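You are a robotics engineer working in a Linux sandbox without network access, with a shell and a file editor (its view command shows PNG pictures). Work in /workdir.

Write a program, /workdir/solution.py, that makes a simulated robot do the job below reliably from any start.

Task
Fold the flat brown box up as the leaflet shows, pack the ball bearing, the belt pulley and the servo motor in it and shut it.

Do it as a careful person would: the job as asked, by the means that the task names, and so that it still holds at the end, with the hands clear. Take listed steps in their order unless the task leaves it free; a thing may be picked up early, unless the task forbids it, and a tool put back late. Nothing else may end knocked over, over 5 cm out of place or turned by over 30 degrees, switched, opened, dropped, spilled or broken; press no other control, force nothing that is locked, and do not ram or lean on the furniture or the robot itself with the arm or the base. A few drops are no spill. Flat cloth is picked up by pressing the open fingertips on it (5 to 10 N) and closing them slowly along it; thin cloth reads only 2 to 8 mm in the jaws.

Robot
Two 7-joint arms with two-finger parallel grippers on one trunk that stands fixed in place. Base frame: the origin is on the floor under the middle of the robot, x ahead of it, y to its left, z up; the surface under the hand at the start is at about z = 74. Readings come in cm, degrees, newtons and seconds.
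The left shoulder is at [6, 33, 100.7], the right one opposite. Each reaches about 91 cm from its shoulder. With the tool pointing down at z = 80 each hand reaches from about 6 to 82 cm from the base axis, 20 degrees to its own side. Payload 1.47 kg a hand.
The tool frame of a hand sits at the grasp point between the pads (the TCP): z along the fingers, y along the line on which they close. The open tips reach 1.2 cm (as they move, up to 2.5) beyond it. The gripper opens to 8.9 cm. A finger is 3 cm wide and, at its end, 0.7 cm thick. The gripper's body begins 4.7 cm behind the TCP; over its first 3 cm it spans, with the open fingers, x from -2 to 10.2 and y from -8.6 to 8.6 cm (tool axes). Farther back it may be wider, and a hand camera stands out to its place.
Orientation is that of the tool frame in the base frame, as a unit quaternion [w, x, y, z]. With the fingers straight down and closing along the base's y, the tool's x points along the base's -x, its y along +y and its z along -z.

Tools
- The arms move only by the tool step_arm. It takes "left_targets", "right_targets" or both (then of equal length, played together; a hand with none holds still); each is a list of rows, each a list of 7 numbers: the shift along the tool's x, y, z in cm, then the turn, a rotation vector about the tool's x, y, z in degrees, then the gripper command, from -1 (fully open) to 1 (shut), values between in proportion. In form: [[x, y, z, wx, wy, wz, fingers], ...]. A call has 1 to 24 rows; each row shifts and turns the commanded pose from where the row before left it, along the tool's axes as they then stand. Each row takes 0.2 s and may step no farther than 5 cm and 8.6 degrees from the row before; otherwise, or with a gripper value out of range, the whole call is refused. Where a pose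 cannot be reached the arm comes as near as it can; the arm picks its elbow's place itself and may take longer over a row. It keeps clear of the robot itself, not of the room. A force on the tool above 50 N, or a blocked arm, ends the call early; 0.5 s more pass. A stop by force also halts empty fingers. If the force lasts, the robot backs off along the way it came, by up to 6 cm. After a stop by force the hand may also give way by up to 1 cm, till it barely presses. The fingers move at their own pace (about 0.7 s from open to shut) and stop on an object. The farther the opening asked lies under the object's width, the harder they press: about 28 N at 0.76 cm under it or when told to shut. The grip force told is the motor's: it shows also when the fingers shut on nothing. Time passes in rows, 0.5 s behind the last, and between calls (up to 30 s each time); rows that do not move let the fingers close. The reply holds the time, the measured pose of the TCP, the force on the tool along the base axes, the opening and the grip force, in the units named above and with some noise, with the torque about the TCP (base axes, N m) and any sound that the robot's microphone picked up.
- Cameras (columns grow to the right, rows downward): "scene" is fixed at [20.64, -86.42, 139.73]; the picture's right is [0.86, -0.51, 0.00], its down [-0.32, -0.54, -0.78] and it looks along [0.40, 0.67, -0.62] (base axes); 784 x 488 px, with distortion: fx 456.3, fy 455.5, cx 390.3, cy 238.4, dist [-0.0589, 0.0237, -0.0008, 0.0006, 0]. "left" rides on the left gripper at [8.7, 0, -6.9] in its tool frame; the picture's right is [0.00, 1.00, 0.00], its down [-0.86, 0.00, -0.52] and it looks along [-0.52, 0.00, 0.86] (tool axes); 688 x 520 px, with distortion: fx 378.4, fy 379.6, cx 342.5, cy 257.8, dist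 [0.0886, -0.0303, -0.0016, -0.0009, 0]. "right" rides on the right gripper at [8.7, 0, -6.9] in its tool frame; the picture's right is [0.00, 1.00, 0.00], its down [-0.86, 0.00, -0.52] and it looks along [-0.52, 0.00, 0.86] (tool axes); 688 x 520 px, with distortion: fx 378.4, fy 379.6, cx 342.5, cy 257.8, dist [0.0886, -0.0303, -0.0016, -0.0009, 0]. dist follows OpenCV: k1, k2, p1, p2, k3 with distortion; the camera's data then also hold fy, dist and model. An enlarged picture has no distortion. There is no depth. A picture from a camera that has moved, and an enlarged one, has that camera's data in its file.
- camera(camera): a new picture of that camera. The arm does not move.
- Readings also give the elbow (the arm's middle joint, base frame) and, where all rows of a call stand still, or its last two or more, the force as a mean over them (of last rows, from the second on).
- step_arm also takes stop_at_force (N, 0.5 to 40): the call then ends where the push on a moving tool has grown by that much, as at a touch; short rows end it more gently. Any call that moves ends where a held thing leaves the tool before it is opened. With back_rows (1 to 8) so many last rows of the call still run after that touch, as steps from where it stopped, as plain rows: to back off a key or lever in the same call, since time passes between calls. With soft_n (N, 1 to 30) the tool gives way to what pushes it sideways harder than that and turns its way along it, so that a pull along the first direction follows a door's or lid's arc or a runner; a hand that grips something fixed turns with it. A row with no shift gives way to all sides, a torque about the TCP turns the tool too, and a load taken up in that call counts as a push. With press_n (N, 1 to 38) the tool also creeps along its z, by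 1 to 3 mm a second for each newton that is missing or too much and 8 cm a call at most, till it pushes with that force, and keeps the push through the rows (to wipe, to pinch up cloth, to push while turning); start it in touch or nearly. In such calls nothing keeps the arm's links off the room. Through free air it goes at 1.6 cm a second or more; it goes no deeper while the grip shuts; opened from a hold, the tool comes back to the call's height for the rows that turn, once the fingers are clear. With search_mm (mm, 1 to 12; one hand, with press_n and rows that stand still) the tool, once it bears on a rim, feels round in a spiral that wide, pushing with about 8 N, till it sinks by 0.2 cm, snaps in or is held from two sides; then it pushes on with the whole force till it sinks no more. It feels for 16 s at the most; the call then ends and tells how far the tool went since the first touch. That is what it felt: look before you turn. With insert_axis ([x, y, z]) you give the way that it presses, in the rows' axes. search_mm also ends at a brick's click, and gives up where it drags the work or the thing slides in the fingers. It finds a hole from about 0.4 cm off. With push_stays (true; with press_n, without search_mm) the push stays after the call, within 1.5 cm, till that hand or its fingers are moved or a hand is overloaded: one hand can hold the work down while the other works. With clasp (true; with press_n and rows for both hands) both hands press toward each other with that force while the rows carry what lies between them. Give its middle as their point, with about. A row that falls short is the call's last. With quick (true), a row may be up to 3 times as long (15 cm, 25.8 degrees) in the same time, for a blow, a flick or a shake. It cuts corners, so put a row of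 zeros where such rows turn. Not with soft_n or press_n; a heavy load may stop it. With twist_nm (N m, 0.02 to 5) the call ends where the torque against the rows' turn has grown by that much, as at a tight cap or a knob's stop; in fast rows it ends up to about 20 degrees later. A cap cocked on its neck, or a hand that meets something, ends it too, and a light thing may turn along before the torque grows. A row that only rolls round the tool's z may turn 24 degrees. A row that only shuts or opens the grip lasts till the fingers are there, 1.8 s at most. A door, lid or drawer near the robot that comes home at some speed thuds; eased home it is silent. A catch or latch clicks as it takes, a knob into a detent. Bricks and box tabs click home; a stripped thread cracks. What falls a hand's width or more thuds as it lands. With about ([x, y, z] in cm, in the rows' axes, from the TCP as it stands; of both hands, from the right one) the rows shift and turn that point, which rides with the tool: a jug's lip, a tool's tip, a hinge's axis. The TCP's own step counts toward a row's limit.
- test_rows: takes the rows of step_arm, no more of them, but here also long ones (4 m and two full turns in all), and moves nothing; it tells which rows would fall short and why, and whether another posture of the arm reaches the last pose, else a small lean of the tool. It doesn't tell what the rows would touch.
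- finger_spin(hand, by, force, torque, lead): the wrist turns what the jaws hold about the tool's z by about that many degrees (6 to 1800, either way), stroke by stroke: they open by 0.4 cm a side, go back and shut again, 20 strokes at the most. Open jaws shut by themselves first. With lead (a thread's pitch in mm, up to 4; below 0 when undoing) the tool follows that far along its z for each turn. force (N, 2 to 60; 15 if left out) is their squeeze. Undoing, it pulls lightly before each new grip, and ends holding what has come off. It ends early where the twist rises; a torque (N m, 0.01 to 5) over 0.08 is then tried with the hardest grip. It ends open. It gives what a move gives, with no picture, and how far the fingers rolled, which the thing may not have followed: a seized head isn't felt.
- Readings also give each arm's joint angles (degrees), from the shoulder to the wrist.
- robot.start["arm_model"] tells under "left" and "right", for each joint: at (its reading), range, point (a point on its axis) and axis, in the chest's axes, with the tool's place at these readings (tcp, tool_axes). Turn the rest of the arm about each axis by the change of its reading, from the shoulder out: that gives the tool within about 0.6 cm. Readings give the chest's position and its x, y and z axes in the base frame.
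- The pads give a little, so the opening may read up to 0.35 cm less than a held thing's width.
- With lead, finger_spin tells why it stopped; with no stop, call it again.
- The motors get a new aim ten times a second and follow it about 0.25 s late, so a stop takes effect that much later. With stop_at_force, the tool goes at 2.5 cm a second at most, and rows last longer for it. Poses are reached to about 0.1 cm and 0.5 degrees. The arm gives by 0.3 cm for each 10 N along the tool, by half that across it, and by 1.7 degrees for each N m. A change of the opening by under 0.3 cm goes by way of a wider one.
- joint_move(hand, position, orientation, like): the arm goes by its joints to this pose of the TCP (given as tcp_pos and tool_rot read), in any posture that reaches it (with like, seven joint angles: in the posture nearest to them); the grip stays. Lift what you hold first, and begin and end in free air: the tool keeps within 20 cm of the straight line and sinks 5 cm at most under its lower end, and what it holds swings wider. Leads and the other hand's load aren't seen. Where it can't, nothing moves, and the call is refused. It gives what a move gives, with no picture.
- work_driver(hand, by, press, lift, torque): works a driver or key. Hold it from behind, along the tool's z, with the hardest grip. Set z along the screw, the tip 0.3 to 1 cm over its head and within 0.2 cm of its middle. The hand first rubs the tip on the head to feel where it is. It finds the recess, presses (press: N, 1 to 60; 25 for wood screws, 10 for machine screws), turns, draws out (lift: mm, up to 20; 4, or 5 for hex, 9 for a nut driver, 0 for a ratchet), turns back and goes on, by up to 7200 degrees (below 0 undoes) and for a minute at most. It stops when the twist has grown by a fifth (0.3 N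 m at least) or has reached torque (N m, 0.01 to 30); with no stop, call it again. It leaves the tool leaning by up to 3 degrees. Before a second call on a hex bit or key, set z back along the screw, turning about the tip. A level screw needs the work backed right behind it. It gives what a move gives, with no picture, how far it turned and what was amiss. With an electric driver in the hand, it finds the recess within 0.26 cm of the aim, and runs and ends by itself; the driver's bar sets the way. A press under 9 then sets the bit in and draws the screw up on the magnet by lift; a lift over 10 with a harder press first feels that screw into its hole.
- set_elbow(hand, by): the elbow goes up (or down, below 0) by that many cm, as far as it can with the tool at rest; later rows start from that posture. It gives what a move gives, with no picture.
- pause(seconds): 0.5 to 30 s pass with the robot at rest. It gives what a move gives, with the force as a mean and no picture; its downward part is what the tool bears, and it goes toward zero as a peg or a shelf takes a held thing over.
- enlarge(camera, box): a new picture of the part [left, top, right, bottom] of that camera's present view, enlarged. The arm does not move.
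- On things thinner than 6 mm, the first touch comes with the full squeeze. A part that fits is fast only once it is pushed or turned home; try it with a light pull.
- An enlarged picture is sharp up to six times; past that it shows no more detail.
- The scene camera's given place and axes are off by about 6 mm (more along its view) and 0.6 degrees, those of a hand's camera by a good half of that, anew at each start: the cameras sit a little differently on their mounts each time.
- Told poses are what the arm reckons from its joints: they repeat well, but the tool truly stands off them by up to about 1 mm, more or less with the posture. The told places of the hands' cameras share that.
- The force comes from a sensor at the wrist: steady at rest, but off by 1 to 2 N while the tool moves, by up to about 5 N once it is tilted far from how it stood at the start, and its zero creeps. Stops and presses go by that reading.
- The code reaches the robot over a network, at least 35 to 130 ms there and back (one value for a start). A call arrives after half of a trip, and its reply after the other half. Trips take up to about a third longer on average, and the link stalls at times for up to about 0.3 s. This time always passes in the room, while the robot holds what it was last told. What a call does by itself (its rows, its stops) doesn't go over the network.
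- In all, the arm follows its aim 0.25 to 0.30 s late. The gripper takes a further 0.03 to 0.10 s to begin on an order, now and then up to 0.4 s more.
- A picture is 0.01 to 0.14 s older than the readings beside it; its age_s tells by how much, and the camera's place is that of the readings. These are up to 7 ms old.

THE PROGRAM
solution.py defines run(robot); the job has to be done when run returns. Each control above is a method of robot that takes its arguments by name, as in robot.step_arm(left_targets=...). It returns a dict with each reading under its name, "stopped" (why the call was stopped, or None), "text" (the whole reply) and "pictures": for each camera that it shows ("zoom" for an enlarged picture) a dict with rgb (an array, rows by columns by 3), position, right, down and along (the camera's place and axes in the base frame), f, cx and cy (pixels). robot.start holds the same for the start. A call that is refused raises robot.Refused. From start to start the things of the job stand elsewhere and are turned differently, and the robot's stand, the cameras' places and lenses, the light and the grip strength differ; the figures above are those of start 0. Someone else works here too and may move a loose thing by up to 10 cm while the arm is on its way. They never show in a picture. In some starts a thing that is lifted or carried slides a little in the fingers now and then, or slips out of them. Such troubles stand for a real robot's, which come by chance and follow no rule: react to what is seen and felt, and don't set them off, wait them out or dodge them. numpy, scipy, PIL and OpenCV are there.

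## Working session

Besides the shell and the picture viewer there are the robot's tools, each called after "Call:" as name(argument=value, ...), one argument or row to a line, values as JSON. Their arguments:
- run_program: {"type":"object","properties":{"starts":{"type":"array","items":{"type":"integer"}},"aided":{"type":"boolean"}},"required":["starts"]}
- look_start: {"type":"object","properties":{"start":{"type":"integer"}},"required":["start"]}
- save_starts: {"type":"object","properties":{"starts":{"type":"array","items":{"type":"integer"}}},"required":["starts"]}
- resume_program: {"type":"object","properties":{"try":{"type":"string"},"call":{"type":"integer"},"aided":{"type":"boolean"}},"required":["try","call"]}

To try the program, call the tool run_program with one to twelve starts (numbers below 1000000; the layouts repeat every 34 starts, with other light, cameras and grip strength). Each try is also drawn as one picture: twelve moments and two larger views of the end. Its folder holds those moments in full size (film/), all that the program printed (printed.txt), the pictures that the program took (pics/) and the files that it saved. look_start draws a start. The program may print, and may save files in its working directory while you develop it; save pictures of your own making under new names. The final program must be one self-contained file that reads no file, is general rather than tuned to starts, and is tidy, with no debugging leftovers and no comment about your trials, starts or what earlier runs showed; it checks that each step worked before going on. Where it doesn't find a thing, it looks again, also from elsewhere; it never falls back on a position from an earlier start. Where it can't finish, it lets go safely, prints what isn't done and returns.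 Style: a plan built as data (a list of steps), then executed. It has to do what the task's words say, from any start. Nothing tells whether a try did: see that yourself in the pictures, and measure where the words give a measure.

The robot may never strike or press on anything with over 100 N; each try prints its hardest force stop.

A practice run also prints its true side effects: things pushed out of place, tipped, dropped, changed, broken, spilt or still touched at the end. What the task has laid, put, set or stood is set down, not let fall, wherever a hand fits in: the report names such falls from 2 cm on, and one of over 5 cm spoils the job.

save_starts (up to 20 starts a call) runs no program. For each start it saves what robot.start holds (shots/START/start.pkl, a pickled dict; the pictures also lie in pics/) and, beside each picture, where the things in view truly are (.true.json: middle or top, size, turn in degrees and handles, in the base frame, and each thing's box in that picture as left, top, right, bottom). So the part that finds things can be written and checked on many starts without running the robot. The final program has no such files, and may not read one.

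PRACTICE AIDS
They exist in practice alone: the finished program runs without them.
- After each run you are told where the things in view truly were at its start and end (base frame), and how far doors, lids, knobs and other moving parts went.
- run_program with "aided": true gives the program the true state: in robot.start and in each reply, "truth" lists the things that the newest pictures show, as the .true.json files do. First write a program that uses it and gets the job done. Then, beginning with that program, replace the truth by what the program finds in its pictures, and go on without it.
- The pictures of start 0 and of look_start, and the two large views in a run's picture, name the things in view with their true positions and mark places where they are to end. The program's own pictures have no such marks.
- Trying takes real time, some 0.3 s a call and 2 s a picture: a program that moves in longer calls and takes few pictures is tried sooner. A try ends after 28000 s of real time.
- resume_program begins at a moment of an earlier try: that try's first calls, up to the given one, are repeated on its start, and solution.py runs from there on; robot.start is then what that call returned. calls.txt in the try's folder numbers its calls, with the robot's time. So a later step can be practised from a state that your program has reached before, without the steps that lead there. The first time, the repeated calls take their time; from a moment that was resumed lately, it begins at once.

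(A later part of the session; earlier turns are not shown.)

Call:
run_program(
  starts=[3],
  aided=true,
)

```text
start 3: the program ran to its end; ended at 1 s after 7 calls; force stops 0; side effects: none; picture: runs/003_start3/film.png
truly, at the start (base frame, cm): flat brown box middle [48.8, 6.3, 74.1], turned 140.0 degrees; ball bearing middle [71.7, 21.0, 74.9], turned -12.0 degrees; flat brown box inside top [48.7, 6.2, 74.3], turned 140.0 degrees; belt pulley middle [46.1, 30.3, 74.9], turned -75.0 degrees; servo motor middle [38.4, 26.1, 74.9], turned -154.0 degrees; flat brown box lid middle [34.7, -10.7, 74.1], turned to -0.0 degrees (shut 90.0, open 0.0); flat brown box back wall middle [41.6, -2.4, 74.1], turned to -0.0 degrees (shut 90.0, open 0.0); flat brown box left lid wing middle [43.6, -18.5, 74.1], turned to 0.0 degrees (shut 90.0, open 0.0); flat brown box right front ear middle [46.2, 23.2, 74.1], turned to 0.0 degrees (shut 90.0, open 0.0); flat brown box left back ear middle [51.5, -10.5, 74.1], turned to 0.0 degrees (shut 90.0, open 0.0); flat brown box right lid wing middle [25.5, -3.5, 74.1], turned to 0.0 degrees (shut 90.0, open 0.0); flat brown box right back ear middle [31.8, 5.8, 74.1], turned to 0.0 degrees (shut 90.0, open 0.0); flat brown box lid flap middle [28.1, -18.7, 74.1], turned to 0.0 degrees (shut 90.0, open 0.0); flat brown box right side middle [39.0, 14.5, 74.1], turned to 0.0 degrees (shut 90.0, open 0.0); flat brown box left side middle [58.7, -1.8, 74.1], turned to -0.0 degrees (shut 90.0, open 0.0); flat brown box front wall middle [56.1, 15.1, 74.1], turned to -0.0 degrees (shut 90.0, open 0.0)
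truly, at the end (base frame, cm): flat brown box middle [48.8, 6.3, 74.1], turned 140.0 degrees; ball bearing middle [71.7, 21.0, 74.9], turned -12.0 degrees; flat brown box inside top [48.7, 6.2, 74.3], turned 140.0 degrees; belt pulley middle [46.1, 30.3, 74.9], turned -75.0 degrees; servo motor middle [38.4, 26.1, 74.9], turned -154.0 degrees; flat brown box lid middle [34.7, -10.7, 74.1], turned to -0.0 degrees (shut 90.0, open 0.0); flat brown box back wall middle [41.6, -2.4, 74.1], turned to -0.0 degrees (shut 90.0, open 0.0); flat brown box left lid wing middle [43.6, -18.5, 74.1], turned to 0.0 degrees (shut 90.0, open 0.0); flat brown box right front ear middle [46.2, 23.2, 74.1], turned to 0.0 degrees (shut 90.0, open 0.0); flat brown box left back ear middle [51.5, -10.5, 74.1], turned to 0.0 degrees (shut 90.0, open 0.0); flat brown box right lid wing middle [25.5, -3.5, 74.1], turned to 0.0 degrees (shut 90.0, open 0.0); flat brown box right back ear middle [31.8, 5.8, 74.1], turned to 0.0 degrees (shut 90.0, open 0.0); flat brown box lid flap middle [28.1, -18.7, 74.1], turned to 0.0 degrees (shut 90.0, open 0.0); flat brown box right side middle [39.0, 14.5, 74.1], turned to 0.0 degrees (shut 90.0, open 0.0); flat brown box left side middle [58.7, -1.8, 74.1], turned to -0.0 degrees (shut 90.0, open 0.0); flat brown box front wall middle [56.1, 15.1, 74.1], turned to -0.0 degrees (shut 90.0, open 0.0)
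truly, parts that move: flat brown box lid turns from 90 (shut) to 0 (open) degrees: -0 at the start, -0 to -0 on the way, -0 at the end; flat brown box back wall turns from 90 (shut) to 0 (open) degrees: -0 at the start, -0 to -0 on the way, -0 at the end; flat brown box left lid wing turns from 90 (shut) to 0 (open) degrees: 0 at the start, 0 to 0 on the way, 0 at the end; flat brown box right front ear turns from 90 (shut) to 0 (open) degrees: 0 at the start, 0 to 0 on the way, 0 at the end; flat brown box left back ear turns from 90 (shut) to 0 (open) degrees: 0 at the start, 0 to 0 on the way, 0 at the end; flat brown box right lid wing turns from 90 (shut) to 0 (open) degrees: 0 at the start, 0 to 0 on the way, 0 at the end; flat brown box right back ear turns from 90 (shut) to 0 (open) degrees: 0 at the start, 0 to 0 on the way, 0 at the end; flat brown box lid flap turns from 90 (shut) to 0 (open) degrees: 0 at the start, 0 to 0 on the way, 0 at the end
2.42 times; it has an f, cx and cy of its own
['Refused', '__class__', '__delattr__', '__dict__', '__dir__', '__doc__', '__eq__', '__firstlineno__', '__format__', '__ge__', '__getattr__', '__getattribute__', '__getstate__', '__gt__', '__hash__', '__init__', '__init_subclass__', '__le__', '__lt__', '__module__', '__ne__', '__new__', '__reduce__', '__reduce_ex__', '__repr__', '__setattr__', '__sizeof__', '__static_attributes__', '__str__', '__subclasshook__', '__weakref__', '_answer', '_n', 'start']
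```

```bash
cd /workdir; ls -R runs/003_start3; cat runs/003_start3/calls.txt; python3 -c "
from PIL import Image
import glob
for f in sorted(glob.glob('runs/003_start3/pics/*zoom*.png')): print(f,Image.open(f).size)"
```

```text
runs/003_start3:
calls.txt
film
film.png
pics
printed.txt
solution.py

runs/003_start3/film:
00_0s.png
01_0s.png
02_0s.png
03_0s.png
04_0s.png
05_0s.png
06_1s.png
07_1s.png
08_1s.png
09_1s.png
10_1s.png
11_1s.png

runs/003_start3/pics:
000_left.json
000_left.png
000_right.json
000_right.png
000_scene.json
000_scene.png
001_zoom.json
001_zoom.png
002_zoom.json
002_zoom.png
003_zoom.json
003_zoom.png
004_zoom.json
004_zoom.png
005_zoom.json
005_zoom.png
006_zoom.json
006_zoom.png
007_zoom.json
007_zoom.png
1 0.1 s enlarge
2 0.2 s enlarge
3 0.4 s enlarge
4 0.5 s enlarge
5 0.7 s enlarge
6 0.8 s enlarge
7 1.0 s enlarge
runs/003_start3/pics/001_zoom.png (784, 488)
runs/003_start3/pics/002_zoom.png (784, 488)
runs/003_start3/pics/003_zoom.png (784, 488)
runs/003_start3/pics/004_zoom.png (784, 488)
runs/003_start3/pics/005_zoom.png (784, 488)
runs/003_start3/pics/006_zoom.png (784, 488)
runs/003_start3/pics/007_zoom.png (784, 488)
```

```bash
cd /workdir; python3 -c "
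from PIL import Image
W=Image.new('RGB',(784*2,488*3))
for i in range(6):
    W.paste(Image.open(f'runs/003_start3/pics/00{i+2}_zoom.png'),((i%2)*784,(i//2)*488))
W.save('v/a.png')"
```

```text
(no output)
```

View /workdir/v/a.png

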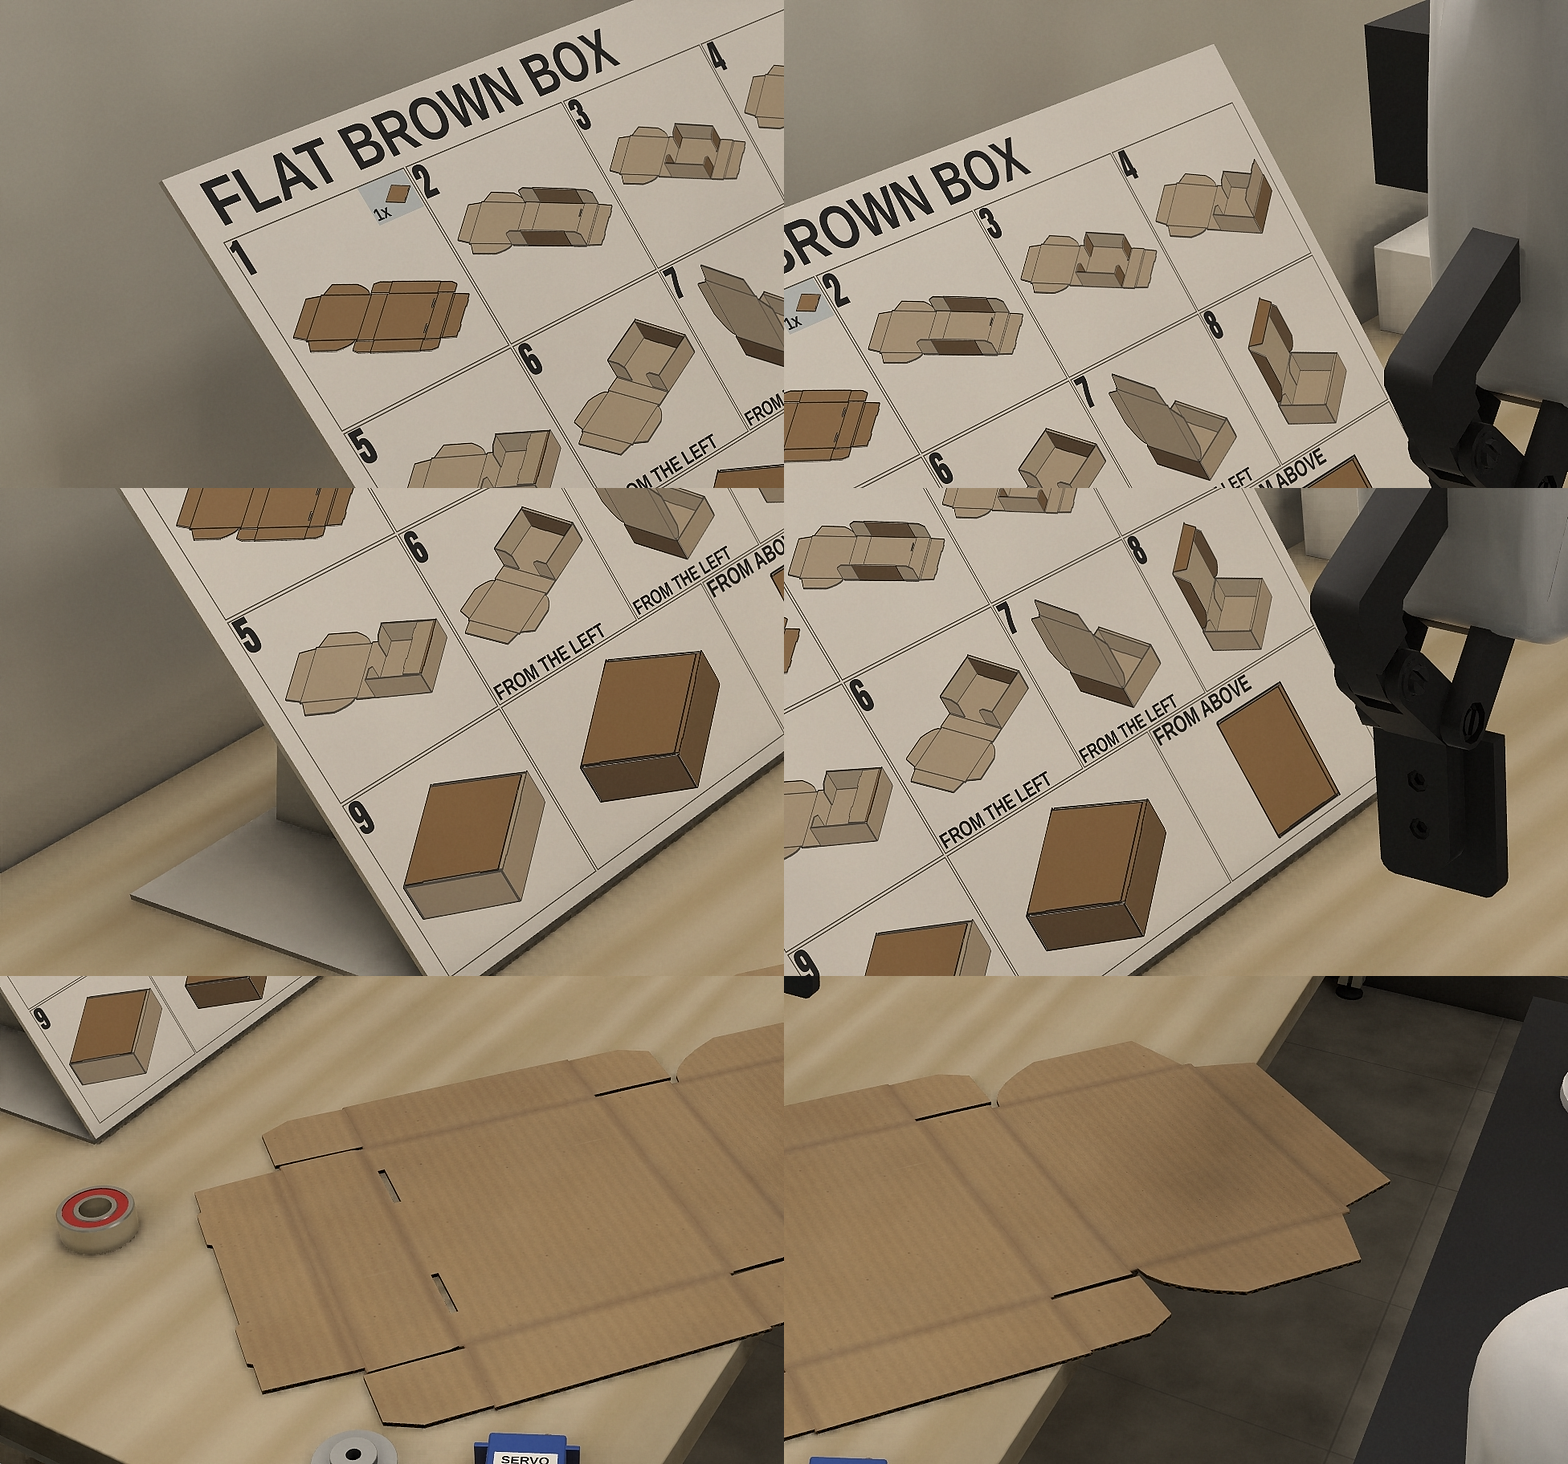

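```bash
cd /workdir; cat > solution.py <<'E'
def run(robot):
    for cx,cy in [(191,88),(232,68),(265,53),(178,157),(218,134),(255,113),(285,92),(207,204),(255,175)]:
        r=robot.enlarge(camera='scene',box=[cx-35,cy-24,cx+35,cy+24])
E
cat > geo.py <<'E'
import json,numpy as np,collections
R=collections.defaultdict(list)
for s in range(34):
    T={}
    for c in ['scene','left','right']:
        for t in json.load(open(f'shots/{s}/pics/000_{c}.true.json'))['things']: T[t['name']]=t
    b=T['flat brown box']; a=np.radians(b['yaw']); M=np.array([[np.cos(a),np.sin(a),0],[-np.sin(a),np.cos(a),0],[0,0,1]]); c=np.array(b['centre'])
    for n,t in T.items():
        if 'pivot' in t:
            R[n].append(np.r_[M@(t['centre']-c),M@(t['pivot']-c),M@t['axis'],M@(t['handles'][0]-c) if 'handles' in t else np.zeros(3),t['shut_open']])
        elif 'top' in t: R[n].append(np.r_[M@(t['top']-c),t['size']])
np.set_printoptions(precision=2,suppress=True,linewidth=200)
for n,v in sorted(R.items()): print(n[15:].ljust(18),len(v),np.mean(v,0))
E
python3 geo.py
```

```text
back wall          34 [ 0.   11.32 -0.   -0.    8.65 -0.    1.    0.    0.    0.    0.    0.   90.    0.  ]
front wall         31 [  0.01 -11.33   0.     0.01  -8.66   0.    -1.    -0.     0.     0.     0.     0.    90.     0.  ]
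inner wall         28 [  0.01 -17.26   0.     0.01 -14.65   0.    -1.    -0.     0.     0.02 -19.07   0.    90.     0.  ]
inside             34 [ 0.    0.15  0.2  17.6  13.6 ]
left back ear      22 [-12.8   11.26  -0.   -12.87   8.33   0.     1.    -0.     0.   -11.75  13.53  -0.    90.     0.  ]
left front ear     12 [-12.8  -11.29   0.   -12.87  -8.33   0.    -1.    -0.     0.   -11.72 -13.55   0.    90.     0.  ]
left lid wing      6 [-11.74  22.49  -0.02  -9.67  22.14  -0.02   0.     1.     0.   -13.37  23.75  -0.02  90.     0.  ]
left side          23 [-12.82   0.02   0.   -10.14   0.01   0.     0.     1.     0.     0.     0.     0.    90.     0.  ]
lid                31 [ 0.01 22.12 -0.    0.   13.96 -0.    1.   -0.    0.    0.    0.    0.   90.    0.  ]
lid flap           9 [-0.04 32.48 -0.01 -0.03 30.24 -0.01  1.   -0.    0.   -0.04 33.95 -0.01 90.    0.  ]
right back ear     34 [12.8  11.25  0.   12.87  8.32 -0.    1.    0.    0.   12.37 13.51  0.   90.    0.  ]
right front ear    32 [ 12.82 -11.26   0.    12.88  -8.33   0.    -1.    -0.     0.    12.38 -13.52   0.    90.     0.  ]
right lid wing     31 [11.74 22.46 -0.    9.69 22.12 -0.    0.   -1.    0.   13.38 23.71 -0.   90.    0.  ]
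right side         34 [12.81  0.    0.   10.15 -0.    0.    0.   -1.    0.    0.    0.    0.   90.    0.  ]
wall top           32 [  0.01 -14.32   0.     0.01 -13.96   0.    -1.    -0.     0.     0.     0.     0.    90.     0.  ]
```

Call:
run_program(
  starts=[3],
)

```text
start 3: the program ran to its end; ended at 1 s after 9 calls; force stops 0; side effects: none; picture: runs/004_start3/film.png
truly, at the start (base frame, cm): flat brown box middle [48.8, 6.3, 74.1], turned 140.0 degrees; ball bearing middle [71.7, 21.0, 74.9], turned -12.0 degrees; flat brown box inside top [48.7, 6.2, 74.3], turned 140.0 degrees; belt pulley middle [46.1, 30.3, 74.9], turned -75.0 degrees; servo motor middle [38.4, 26.1, 74.9], turned -154.0 degrees; flat brown box lid middle [34.7, -10.7, 74.1], turned to -0.0 degrees (shut 90.0, open 0.0); flat brown box back wall middle [41.6, -2.4, 74.1], turned to -0.0 degrees (shut 90.0, open 0.0); flat brown box left lid wing middle [43.6, -18.5, 74.1], turned to 0.0 degrees (shut 90.0, open 0.0); flat brown box right front ear middle [46.2, 23.2, 74.1], turned to 0.0 degrees (shut 90.0, open 0.0); flat brown box left back ear middle [51.5, -10.5, 74.1], turned to 0.0 degrees (shut 90.0, open 0.0); flat brown box right lid wing middle [25.5, -3.5, 74.1], turned to 0.0 degrees (shut 90.0, open 0.0); flat brown box right back ear middle [31.8, 5.8, 74.1], turned to 0.0 degrees (shut 90.0, open 0.0); flat brown box lid flap middle [28.1, -18.7, 74.1], turned to 0.0 degrees (shut 90.0, open 0.0); flat brown box right side middle [39.0, 14.5, 74.1], turned to 0.0 degrees (shut 90.0, open 0.0); flat brown box left side middle [58.7, -1.8, 74.1], turned to -0.0 degrees (shut 90.0, open 0.0); flat brown box front wall middle [56.1, 15.1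, 74.1], turned to -0.0 degrees (shut 90.0, open 0.0)
truly, at the end (base frame, cm): flat brown box middle [48.8, 6.3, 74.1], turned 140.0 degrees; ball bearing middle [71.7, 21.0, 74.9], turned -12.0 degrees; flat brown box inside top [48.7, 6.2, 74.3], turned 140.0 degrees; belt pulley middle [46.1, 30.3, 74.9], turned -75.0 degrees; servo motor middle [38.4, 26.1, 74.9], turned -154.0 degrees; flat brown box lid middle [34.7, -10.7, 74.1], turned to -0.0 degrees (shut 90.0, open 0.0); flat brown box back wall middle [41.6, -2.4, 74.1], turned to -0.0 degrees (shut 90.0, open 0.0); flat brown box left lid wing middle [43.6, -18.5, 74.1], turned to 0.0 degrees (shut 90.0, open 0.0); flat brown box right front ear middle [46.2, 23.2, 74.1], turned to 0.0 degrees (shut 90.0, open 0.0); flat brown box left back ear middle [51.5, -10.5, 74.1], turned to 0.0 degrees (shut 90.0, open 0.0); flat brown box right lid wing middle [25.5, -3.5, 74.1], turned to 0.0 degrees (shut 90.0, open 0.0); flat brown box right back ear middle [31.8, 5.8, 74.1], turned to 0.0 degrees (shut 90.0, open 0.0); flat brown box lid flap middle [28.1, -18.7, 74.1], turned to 0.0 degrees (shut 90.0, open 0.0); flat brown box right side middle [39.0, 14.5, 74.1], turned to 0.0 degrees (shut 90.0, open 0.0); flat brown box left side middle [58.7, -1.8, 74.1], turned to -0.0 degrees (shut 90.0, open 0.0); flat brown box front wall middle [56.1, 15.1, 74.1], turned to -0.0 degrees (shut 90.0, open 0.0)
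truly, parts that move: flat brown box lid turns from 90 (shut) to 0 (open) degrees: -0 at the start, -0 to -0 on the way, -0 at the end; flat brown box back wall turns from 90 (shut) to 0 (open) degrees: -0 at the start, -0 to -0 on the way, -0 at the end; flat brown box left lid wing turns from 90 (shut) to 0 (open) degrees: 0 at the start, 0 to 0 on the way, 0 at the end; flat brown box right front ear turns from 90 (shut) to 0 (open) degrees: 0 at the start, 0 to 0 on the way, 0 at the end; flat brown box left back ear turns from 90 (shut) to 0 (open) degrees: 0 at the start, 0 to 0 on the way, 0 at the end; flat brown box right lid wing turns from 90 (shut) to 0 (open) degrees: 0 at the start, 0 to 0 on the way, 0 at the end; flat brown box right back ear turns from 90 (shut) to 0 (open) degrees: 0 at the start, 0 to 0 on the way, 0 at the end; flat brown box lid flap turns from 90 (shut) to 0 (open) degrees: 0 at the start, 0 to 0 on the way, 0 at the end
```

```bash
cd /workdir; python3 -c "
from PIL import Image
W=Image.new('RGB',(588*3,366*3))
for i in range(9):
    W.paste(Image.open(f'runs/004_start3/pics/00{i+1}_zoom.png').resize((588,366)),((i%3)*588,(i//3)*366))
W.save('v/a.png')"
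```

```text
(no output)
```

View /workdir/v/a.png

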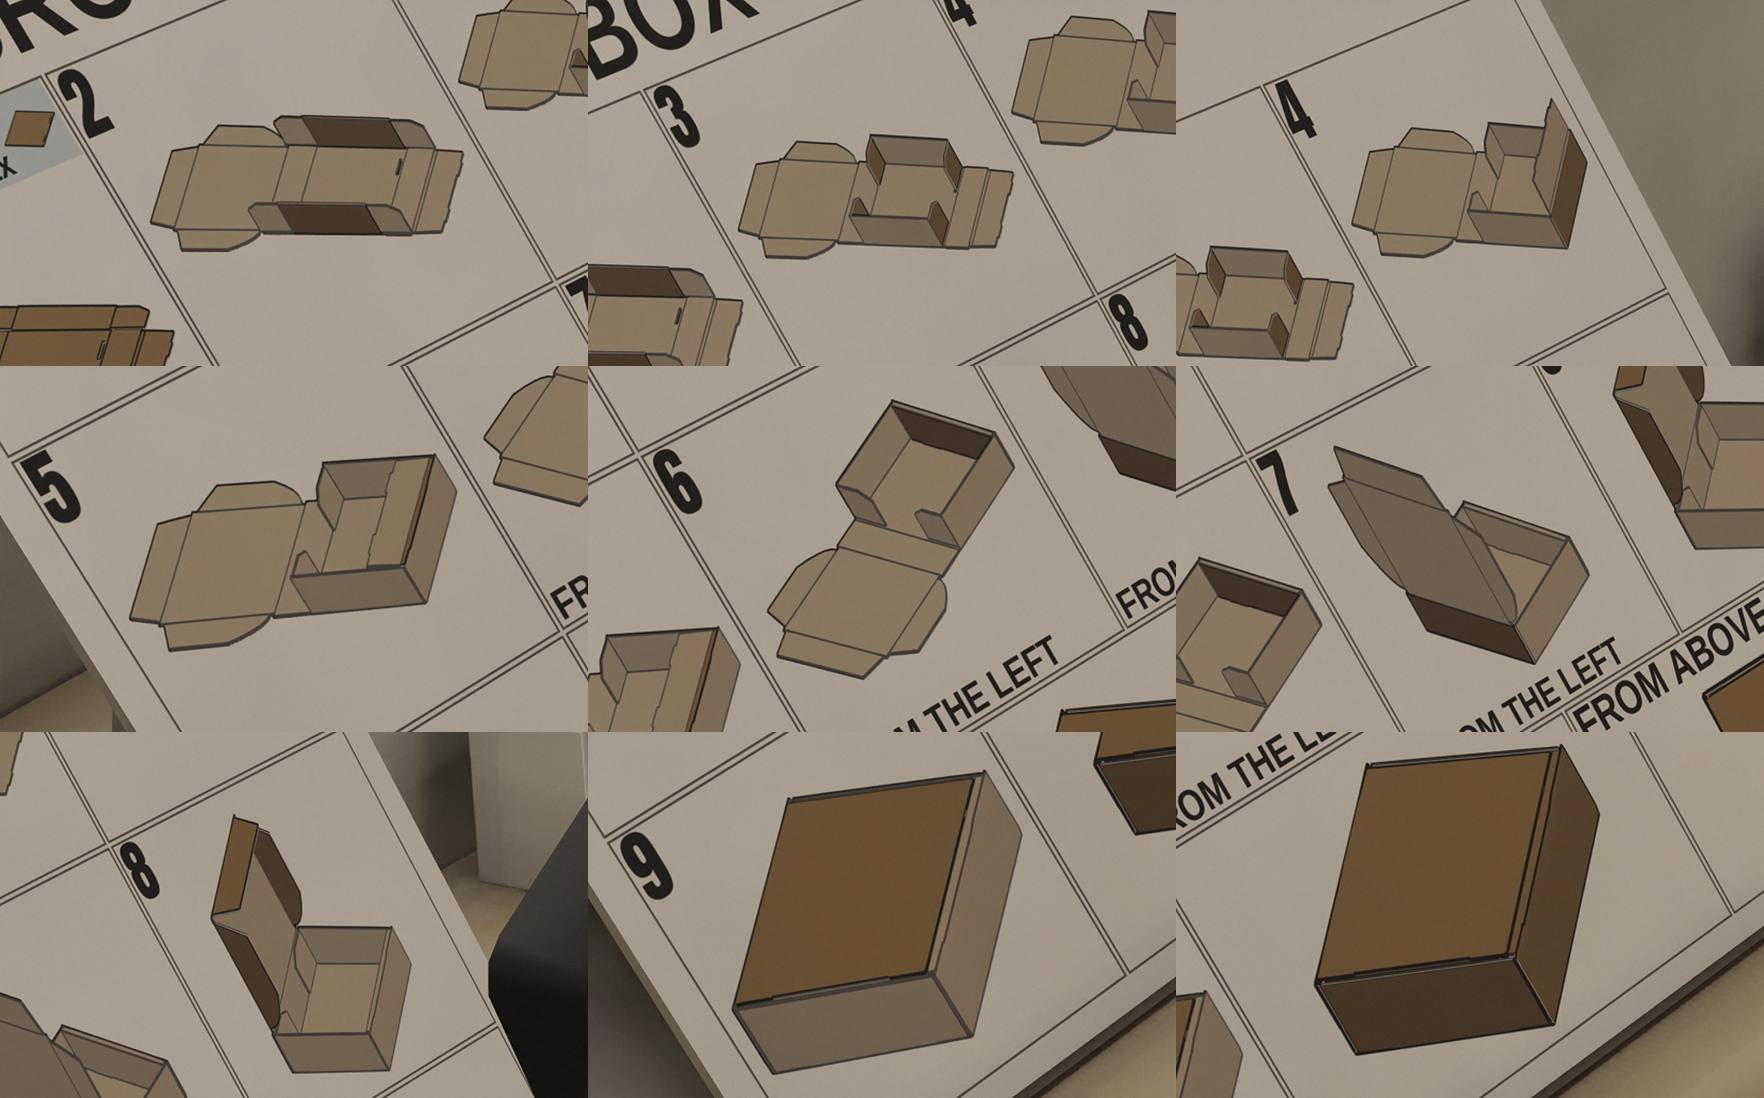

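```bash
cd /workdir; python3 -c "
import importlib
for m in ['mujoco','matplotlib','numba','skimage','sklearn','cv2','scipy','numpy']:
    try: print(m, importlib.import_module(m).__version__)
    except Exception as e: print(m,'no')
"; which gcc g++ cc
mkdir -p dev; cat > dev/lib.py <<'E'
import numpy as np, time, json
from scipy.spatial.transform import Rotation as Rot
np.set_printoptions(precision=2,suppress=True,linewidth=200)
def rv(v): return Rot.from_rotvec(np.radians(np.array(v,float))).as_matrix()
def q2R(q): return Rot.from_quat([q[1],q[2],q[3],q[0]]).as_matrix()
def R2q(R):
    q=Rot.from_matrix(R).as_quat(); return [float(q[3]),float(q[0]),float(q[1]),float(q[2])]
def unit(v):
    v=np.array(v,float); return v/np.linalg.norm(v)
def frame(z,x):
    z=unit(z); x=np.array(x,float); x=unit(x-z*(x@z)); return np.column_stack([x,np.cross(z,x),z])
def tipz(w):
    s=np.clip((w/2-0.85)/5.5,-1,1); return 5.5*np.sqrt(1-s*s)-3.0
def gcmd(w): return float(np.clip(1-2*w/8.9,-1,1))
class Bot:
    def __init__(s,robot):
        s.r=robot; s.last=robot.start; s.cmd={}; s.g={}; s.T={}
        for h in ('left','right'):
            s.cmd[h]=s.meas(h); s.g[h]=gcmd(s.last[h+'_width']) if s.last[h+'_width']>0.5 else 1.0
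            if s.g[h]<-0.97: s.g[h]=-1.0
        s.note(robot.start)
    def note(s,r):
        t=r.get('truth')
        if t:
            s.raw=t
            if isinstance(t,dict): t=t.get('things',[])
            for x in t: s.T[x['name'].replace('flat brown box ','')]=x
    def meas(s,h): return np.array(s.last[h+'_tcp_pos'],float),q2R(s.last[h+'_tool_rot'])
    def F(s,h): return np.array(s.last[h+'_wrist_force'])
    def rows(s,paths,step=3.0,ang=8.0):
        n=max(len(p) for p in paths.values()); out={h:[] for h in paths}; poses={h:[] for h in paths}
        cur={h:s.cmd[h] for h in paths}; g=dict(s.g)
        for i in range(n):
            tg={h:(p[min(i,len(p)-1)]) for h,p in paths.items()}
            k=1
            for h,t in tg.items():
                k=max(k,int(np.ceil(np.linalg.norm(t[0]-cur[h][0])/step-1e-6)),int(np.ceil(np.degrees(Rot.from_matrix(cur[h][1].T@t[1]).magnitude())/ang-1e-6)))
            for h,t in tg.items():
                if len(t)>2 and t[2] is not None: g[h]=t[2]
                p0,R0=cur[h]; w=Rot.from_matrix(R0.T@t[1]).as_rotvec(degrees=True)/k; d=(t[0]-p0)/k
                for j in range(k):
                    p,R=cur[h]
                    out[h].append([float(v) for v in (*(R.T@d),*w,g[h])]); cur[h]=(p+d,R@rv(w)); poses[h].append(cur[h])
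        return out,poses
    def go(s,step=3.0,ang=8.0,left=None,right=None,**kw):
        paths={h:(p if isinstance(p,list) else [p]) for h,p in (('left',left),('right',right)) if p is not None}
        rows,poses=s.rows(paths,step,ang); n=len(next(iter(rows.values())))
        for i in range(0,n,24):
            r=s.r.step_arm(**{h+'_targets':v[i:i+24] for h,v in rows.items()},**kw); s.last=r; s.note(r)
            for h in rows:
                j=min(i+24,n)-1; s.g[h]=rows[h][j][6]; s.cmd[h]=poses[h][j]
                if r['stopped'] or 'press_n' in kw: s.cmd[h]=s.meas(h)
            if r['stopped']: print('  STOP',r['stopped']); break
        return r
    def look(s,c):
        r=s.r.camera(camera=c); s.note(r); return r
    def box(s):
        b=s.T['flat brown box']; return np.array([*b['centre'][:2],74.0]),rv([0,0,b['yaw']])
    def angles(s):
        b=s.T['flat brown box']
        return f"box {b['centre']} {b['yaw']} t{b['tilt']} "+' '.join(f"{''.join(w[0] for w in k.split()) if ' ' in k else k}={v['now']:.0f}" for k,v in sorted(s.T.items()) if 'now' in v)
E
cat > dev/e1.py <<'E'
def run(robot):
    b=Bot(robot)
    print(type(robot.start.get('truth')))
    t=time.time()
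    Rr=frame([0,0,-1],[-1,0,0])
    r=b.go(right=(np.array([50,-15,95.]),Rr,1.0),left=(np.array([45,15,100.]),Rr,-1))
    print(time.time()-t, r.keys(), list(r['pictures'])); print(r['text'])
    # left camera looks at the right gripper
    Rl=frame([0,-0.86,-0.52],[0,0.52,-0.86])
    Rl=rv([0,0,0])@Rl
    print(robot.test_rows(left_targets=[[0,0,0,0,0,0,1]]))
    r=b.go(right=(np.array([50,-15,95.]),rv([0,0,90])@Rr,1.0),left=(np.array([50,12,105.]),rv([0,0,90])@Rr,-1))
    r=b.go(left=(np.array([50,3,101.]),Rl,-1))
    print(time.time()-t); print(r['text'])
    b.look('left');print(time.time()-t)
    r=b.go(right=[(np.array([50,-15,95.]),rv([0,0,90])@Rr,-1.0)]*5)
    b.look('left');print(time.time()-t)
    r=b.go(right=[(np.array([50,-15,95.]),Rr,1.0)]*5)
    b.look('left');print(time.time()-t)
    print(r['text'])
E
cat > mk.sh <<'E'
#!/bin/bash
cat dev/lib.py "$@" > solution.py
E
chmod +x mk.sh; ./mk.sh dev/e1.py
```

```text
mujoco 3.10.0
matplotlib no
numba no
skimage no
sklearn no
cv2 4.12.0
scipy 1.16.1
numpy 2.3.5which: no gcc in (/usr/local/sbin:/usr/local/bin:/usr/sbin:/usr/bin:/sbin:/bin)
which: no g++ in (/usr/local/sbin:/usr/local/bin:/usr/sbin:/usr/bin:/sbin:/bin)
which: no cc in (/usr/local/sbin:/usr/local/bin:/usr/sbin:/usr/bin:/sbin:/bin)
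```

Call:
run_program(
  starts=[4],
  aided=true,
)

```text
start 4: the program ran to its end; ended at 15 s after 9 calls; force stops 0; side effects: none; picture: runs/005_start4/film.png
truly, at the start (base frame, cm): flat brown box middle [57.1, -11.5, 74.1], turned 176.0 degrees; ball bearing middle [64.2, 15.6, 74.9], turned -74.0 degrees; flat brown box inside top [57.1, -11.7, 74.3], turned 176.0 degrees; belt pulley middle [65.1, 25.3, 74.9], turned 76.0 degrees; servo motor middle [56.3, 15.7, 74.9], turned 77.0 degrees; flat brown box back wall middle [56.2, -22.8, 74.1], turned to -0.0 degrees (shut 90.0, open 0.0); flat brown box right back ear middle [43.5, -21.7, 74.1], turned to 0.0 degrees (shut 90.0, open 0.0); flat brown box right side middle [44.3, -10.5, 74.1], turned to 0.0 degrees (shut 90.0, open 0.0); flat brown box lid middle [55.4, -33.6, 74.1], turned to 0.0 degrees (shut 90.0, open 0.0); flat brown box right lid wing middle [43.6, -33.0, 74.1], turned to 0.0 degrees (shut 90.0, open 0.0); flat brown box left back ear middle [69.0, -23.7, 74.1], turned to 0.0 degrees (shut 90.0, open 0.0); flat brown box front wall middle [57.9, -0.2, 74.1], turned to -0.0 degrees (shut 90.0, open 0.0); flat brown box right front ear middle [45.2, 0.7, 74.1], turned to -0.0 degrees (shut 90.0, open 0.0); flat brown box left side middle [69.9, -12.5, 74.1], turned to 0.0 degrees (shut 90.0, open 0.0); flat brown box wall top middle [58.2, 2.8, 74.1], turned to -0.0 degrees (shut 90.0, open 0.0); flat brown box left lid wing middle [67.1, -34.8, 74.1], turned to 0.0 degrees (shut 90.0, open 0.0)
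truly, at the end (base frame, cm): flat brown box middle [57.1, -11.5, 74.1], turned 176.0 degrees; ball bearing middle [64.2, 15.6, 74.9], turned -74.0 degrees; flat brown box inside top [57.1, -11.7, 74.3], turned 176.0 degrees; belt pulley middle [65.1, 25.3, 74.9], turned 76.0 degrees; servo motor middle [56.3, 15.7, 74.9], turned 77.0 degrees; flat brown box right side middle [44.3, -10.5, 74.1], turned to 0.0 degrees (shut 90.0, open 0.0); flat brown box right back ear middle [43.5, -21.7, 74.1], turned to 0.0 degrees (shut 90.0, open 0.0); flat brown box back wall middle [56.2, -22.8, 74.1], turned to -0.0 degrees (shut 90.0, open 0.0); flat brown box right front ear middle [45.2, 0.7, 74.1], turned to -0.0 degrees (shut 90.0, open 0.0); flat brown box front wall middle [57.9, -0.2, 74.1], turned to -0.0 degrees (shut 90.0, open 0.0); flat brown box right lid wing middle [43.6, -33.0, 74.1], turned to 0.0 degrees (shut 90.0, open 0.0); flat brown box lid middle [55.4, -33.6, 74.1], turned to 0.0 degrees (shut 90.0, open 0.0); flat brown box wall top middle [58.2, 2.8, 74.1], turned to -0.0 degrees (shut 90.0, open 0.0); flat brown box left side middle [69.9, -12.5, 74.1], turned to 0.0 degrees (shut 90.0, open 0.0); flat brown box inner wall middle [58.4, 5.7, 74.1], turned to -0.0 degrees (shut 90.0, open 0.0); flat brown box left back ear middle [69.0, -23.7, 74.1], turned to 0.0 degrees (shut 90.0, open 0.0)
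truly, parts that move: flat brown box back wall turns from 90 (shut) to 0 (open) degrees: -0 at the start, -0 to -0 on the way, -0 at the end; flat brown box right back ear turns from 90 (shut) to 0 (open) degrees: 0 at the start, 0 to 0 on the way, 0 at the end; flat brown box right side turns from 90 (shut) to 0 (open) degrees: 0 at the start, 0 to 0 on the way, 0 at the end; flat brown box lid turns from 90 (shut) to 0 (open) degrees: 0 at the start, 0 to 0 on the way, 0 at the end; flat brown box right lid wing turns from 90 (shut) to 0 (open) degrees: 0 at the start, 0 to 0 on the way, 0 at the end; flat brown box left back ear turns from 90 (shut) to 0 (open) degrees: 0 at the start, 0 to 0 on the way, 0 at the end; flat brown box front wall turns from 90 (shut) to 0 (open) degrees: -0 at the start, -0 to -0 on the way, -0 at the end; flat brown box right front ear turns from 90 (shut) to 0 (open) degrees: -0 at the start, -0 to -0 on the way, -0 at the end
0, 0.0]}, {'name': 'flat brown box left side', 'centre': [69.9, -12.5, 74.1], 'moves': 'turns', 'axis': [-0.08, -1.0, 0.0], 'pivot': [67.2, -12.3, 74.1], 'now': 0.0, 'shut_open': [90.0, 0.0]}, {'name': 'flat brown box left back ear', 'centre': [69.0, -23.7, 74.1], 'handles': [[67.8, -25.9, 74.1]], 'moves': 'turns', 'axis': [-1.0, 0.08, 0.0], 'pivot': [69.3, -20.8, 74.1], 'now': 0.0, 'shut_open': [90.0, 0.0]}, {'name': 'flat brown box inner wall', 'centre': [58.4, 5.7, 74.1], 'handles': [[58.5, 7.5, 74.1]], 'moves': 'turns', 'axis': [1.0, -0.08, 0.0], 'pivot': [58.2, 3.1, 74.1], 'now': -0.0, 'shut_open': [90.0, 0.0]}], 'pictures': {}}
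8.4354829788208
time: 9.1
left_tcp_pos: [47.24, 5.4, 100.99]
left_tool_rot: [0.284, 0.477, 0.745, -0.369]
left_wrist_force: [-2.4, -1.4, -0.4]
left_wrist_torque: [0.07, -0.12, 0.35]
left_width: 8.88
left_finger_force: 0.0
left_joint angles: [123.6, -115.5, -65.3, 131.3, -80.0, 70.9, -175.4]
left_elbow: [25.1, 53.17, 90.12]
left hand out of reach, approached as far as the arm can: row 19 (row 19: joint 2, 7 at its end (1 is at the shoulder); short by 0.2 cm and 4.0 degrees)
right_tcp_pos: [49.97, -15.01, 95.03]
right_tool_rot: [0.002, -0.566, 0.825, -0.001]
right_wrist_force: [0.1, 0.0, 0.0]
right_wrist_torque: [0.0, 0.02, 0.0]
right_width: 0.0
right_finger_force: 19.6
right_joint angles: [-32.0, 102.9, 128.9, 110.3, -90.1, 130.6, -175.3]
right_elbow: [33.02, -45.1, 97.4]
left joints allow a turn about the tool's z of: [0.0, -360.0]
chest position: [0.0, 0.0, 100.69]
chest axes: [[1.0, -0.0001, 0.0], [0.0001, 1.0, 0.0], [0.0, 0.0, 1.0]]
10.361055850982666
13.294601440429688
18.307063579559326
time: 15.3
left_tcp_pos: [47.24, 5.43, 101.04]
left_tool_rot: [0.284, 0.477, 0.745, -0.369]
left_wrist_force: [-2.0, -1.5, -0.8]
left_mean force: [-2.13, -1.36, -0.63]
left_wrist_torque: [0.02, -0.1, 0.32]
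left_width: 8.88
left_finger_force: 0.1
left_joint angles: [123.6, -115.4, -65.3, 131.3, -79.9, 70.9, -175.4]
left_elbow: [25.1, 53.17, 90.12]
right_tcp_pos: [49.97, -14.99, 95.0]
right_tool_rot: [0.0, 0.184, 0.983, -0.002]
right_wrist_force: [0.1, 0.0, -0.1]
right_mean force: [0.22, -0.04, -0.08]
right_wrist_torque: [0.0, 0.02, 0.0]
right_width: 0.0
right_finger_force: 23.5
right_joint angles: [-34.9, 98.7, 125.1, 109.9, -86.3, 126.1, -85.3]
right_elbow: [32.6, -46.29, 99.19]
right joints allow a turn about the tool's z of: [260.0, -90.0]
chest position: [0.0, 0.0, 100.69]
chest axes: [[1.0, 0.0, 0.0], [0.0, 1.0, 0.0], [0.0, 0.0, 1.0]]
```

```bash
cd /workdir; cut -c1-700 runs/005_start4/printed.txt | head -40; cat runs/005_start4/calls.txt; ls runs/005_start4/pics
```

```text
<class 'list'>
1.3329901695251465 dict_keys(['stopped', 'text', 'time', 'left_tcp_pos', 'left_tool_rot', 'left_wrist_force', 'left_wrist_torque', 'left_width', 'left_finger_force', 'left_joint angles', 'left_elbow', 'right_tcp_pos', 'right_tool_rot', 'right_wrist_force', 'right_wrist_torque', 'right_width', 'right_finger_force', 'right_joint angles', 'right_elbow', "left joints allow a turn about the tool's z of", "right joints allow a turn about the tool's z of", 'chest position', 'chest axes', 'truth', 'pictures']) []
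time: 1.5
left_tcp_pos: [45.05, 15.02, 99.96]
left_tool_rot: [0.0, 0.002, 1.0, 0.0]
left_wrist_force: [0.0, 0.3, -0.2]
left_wrist_torque: [-0.05, 0.0, 0.0]
left_width: 8.88
left_finger_force: 0.0
left_joint angles: [55.6, -10.1, -28.9, 121.0, -5.3, 67.9, -151.1]
left_elbow: [7.81, 34.91, 130.4]
right_tcp_pos: [49.96, -14.99, 95.01]
right_tool_rot: [0.0, 0.001, 1.0, 0.0]
right_wrist_force: [0.3, -0.2, 0.2]
right_wrist_torque: [0.03, 0.04, 0.0]
right_width: 0.0
right_finger_force: 19.3
right_joint angles: [-58.2, 25.8, 89.7, 116.1, -28.3, 66.6, -136.3]
right_elbow: [17.21, -41.1, 127.11]
left joints allow a turn about the tool's z of: [20.0, -330.0]
right joints allow a turn about the tool's z of: [330.0, -60.0]
chest position: [0.01, 0.0, 100.69]
chest axes: [[1.0, 0.0, -0.0001], [0.0, 1.0, 0.0], [0.0001, 0.0, 1.0]]
{'stopped': None, 'text': 'every row is in reach', 'every row is in reach': '', 'truth': [{'name': 'flat brown box', 'centre': [57.1, -11.5, 74.1], 'size': [20.3, 17.3, 0.3], 'yaw': 176.0, 'tilt': 0, 'foot_top_z': [74.0, 74.3]}, {'name': 'ball bearing', 'centre': [64.2, 15.6, 74.9], 'size': [4.7, 4.7, 1.8], 'yaw': -74.0, 'tilt': 0, 'foot_top_z': [74.0, 75.8]}, {'name': 'flat brown box inside', 'top': [57.1, -11.7, 74.3], 'size': [17.6, 13.6], 'yaw': 176.0}, {'name': 'belt pulley', 'centre': [65.1, 25.3, 74.9], 'size': [4.4, 4.4, 1.9], 'yaw': 76.0, 'tilt': 0, 'foot_top_z': [74.0, 75.9]}, {'name': 'servo motor', 'centre': [56.3, 15.7, 74.9], 'size': [5.4, 4.2, 1.9], 'yaw': 77.0, 'tilt': 0, 'fo
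8.4354829788208
time: 9.1
left_tcp_pos: [47.24, 5.4, 100.99]
left_tool_rot: [0.284, 0.477, 0.745, -0.369]
left_wrist_force: [-2.4, -1.4, -0.4]
left_wrist_torque: [0.07, -0.12, 0.35]
left_width: 8.88
left_finger_force: 0.0
left_joint angles: [123.6, -115.5, -65.3, 131.3, -80.0, 70.9, -175.4]
left_elbow: [25.1, 53.17, 90.12]
left hand out of reach, approached as far as the arm can: row 19 (row 19: joint 2, 7 at its end (1 is at the shoulder); short by 0.2 cm and 4.0 degrees)
right_tcp_pos: [49.97, -15.01, 95.03]
right_tool_rot: [0.002, -0.566, 0.825, -0.001]
right_wrist_force: [0.1, 0.0, 0.0]
right_wrist_torque: [0.0, 0.02, 0.0]
right_width: 0.0
1 1.5 s step_arm
2 1.5 s test_rows
3 4.3 s step_arm
4 9.1 s step_arm
5 9.2 s camera
6 11.4 s step_arm
7 11.5 s camera
8 15.3 s step_arm
9 15.4 s camera
000_left.json
000_left.png
000_right.json
000_right.png
000_scene.json
000_scene.png
006_left.json
006_left.png
008_left.json
008_left.png
011_left.json
011_left.png
```

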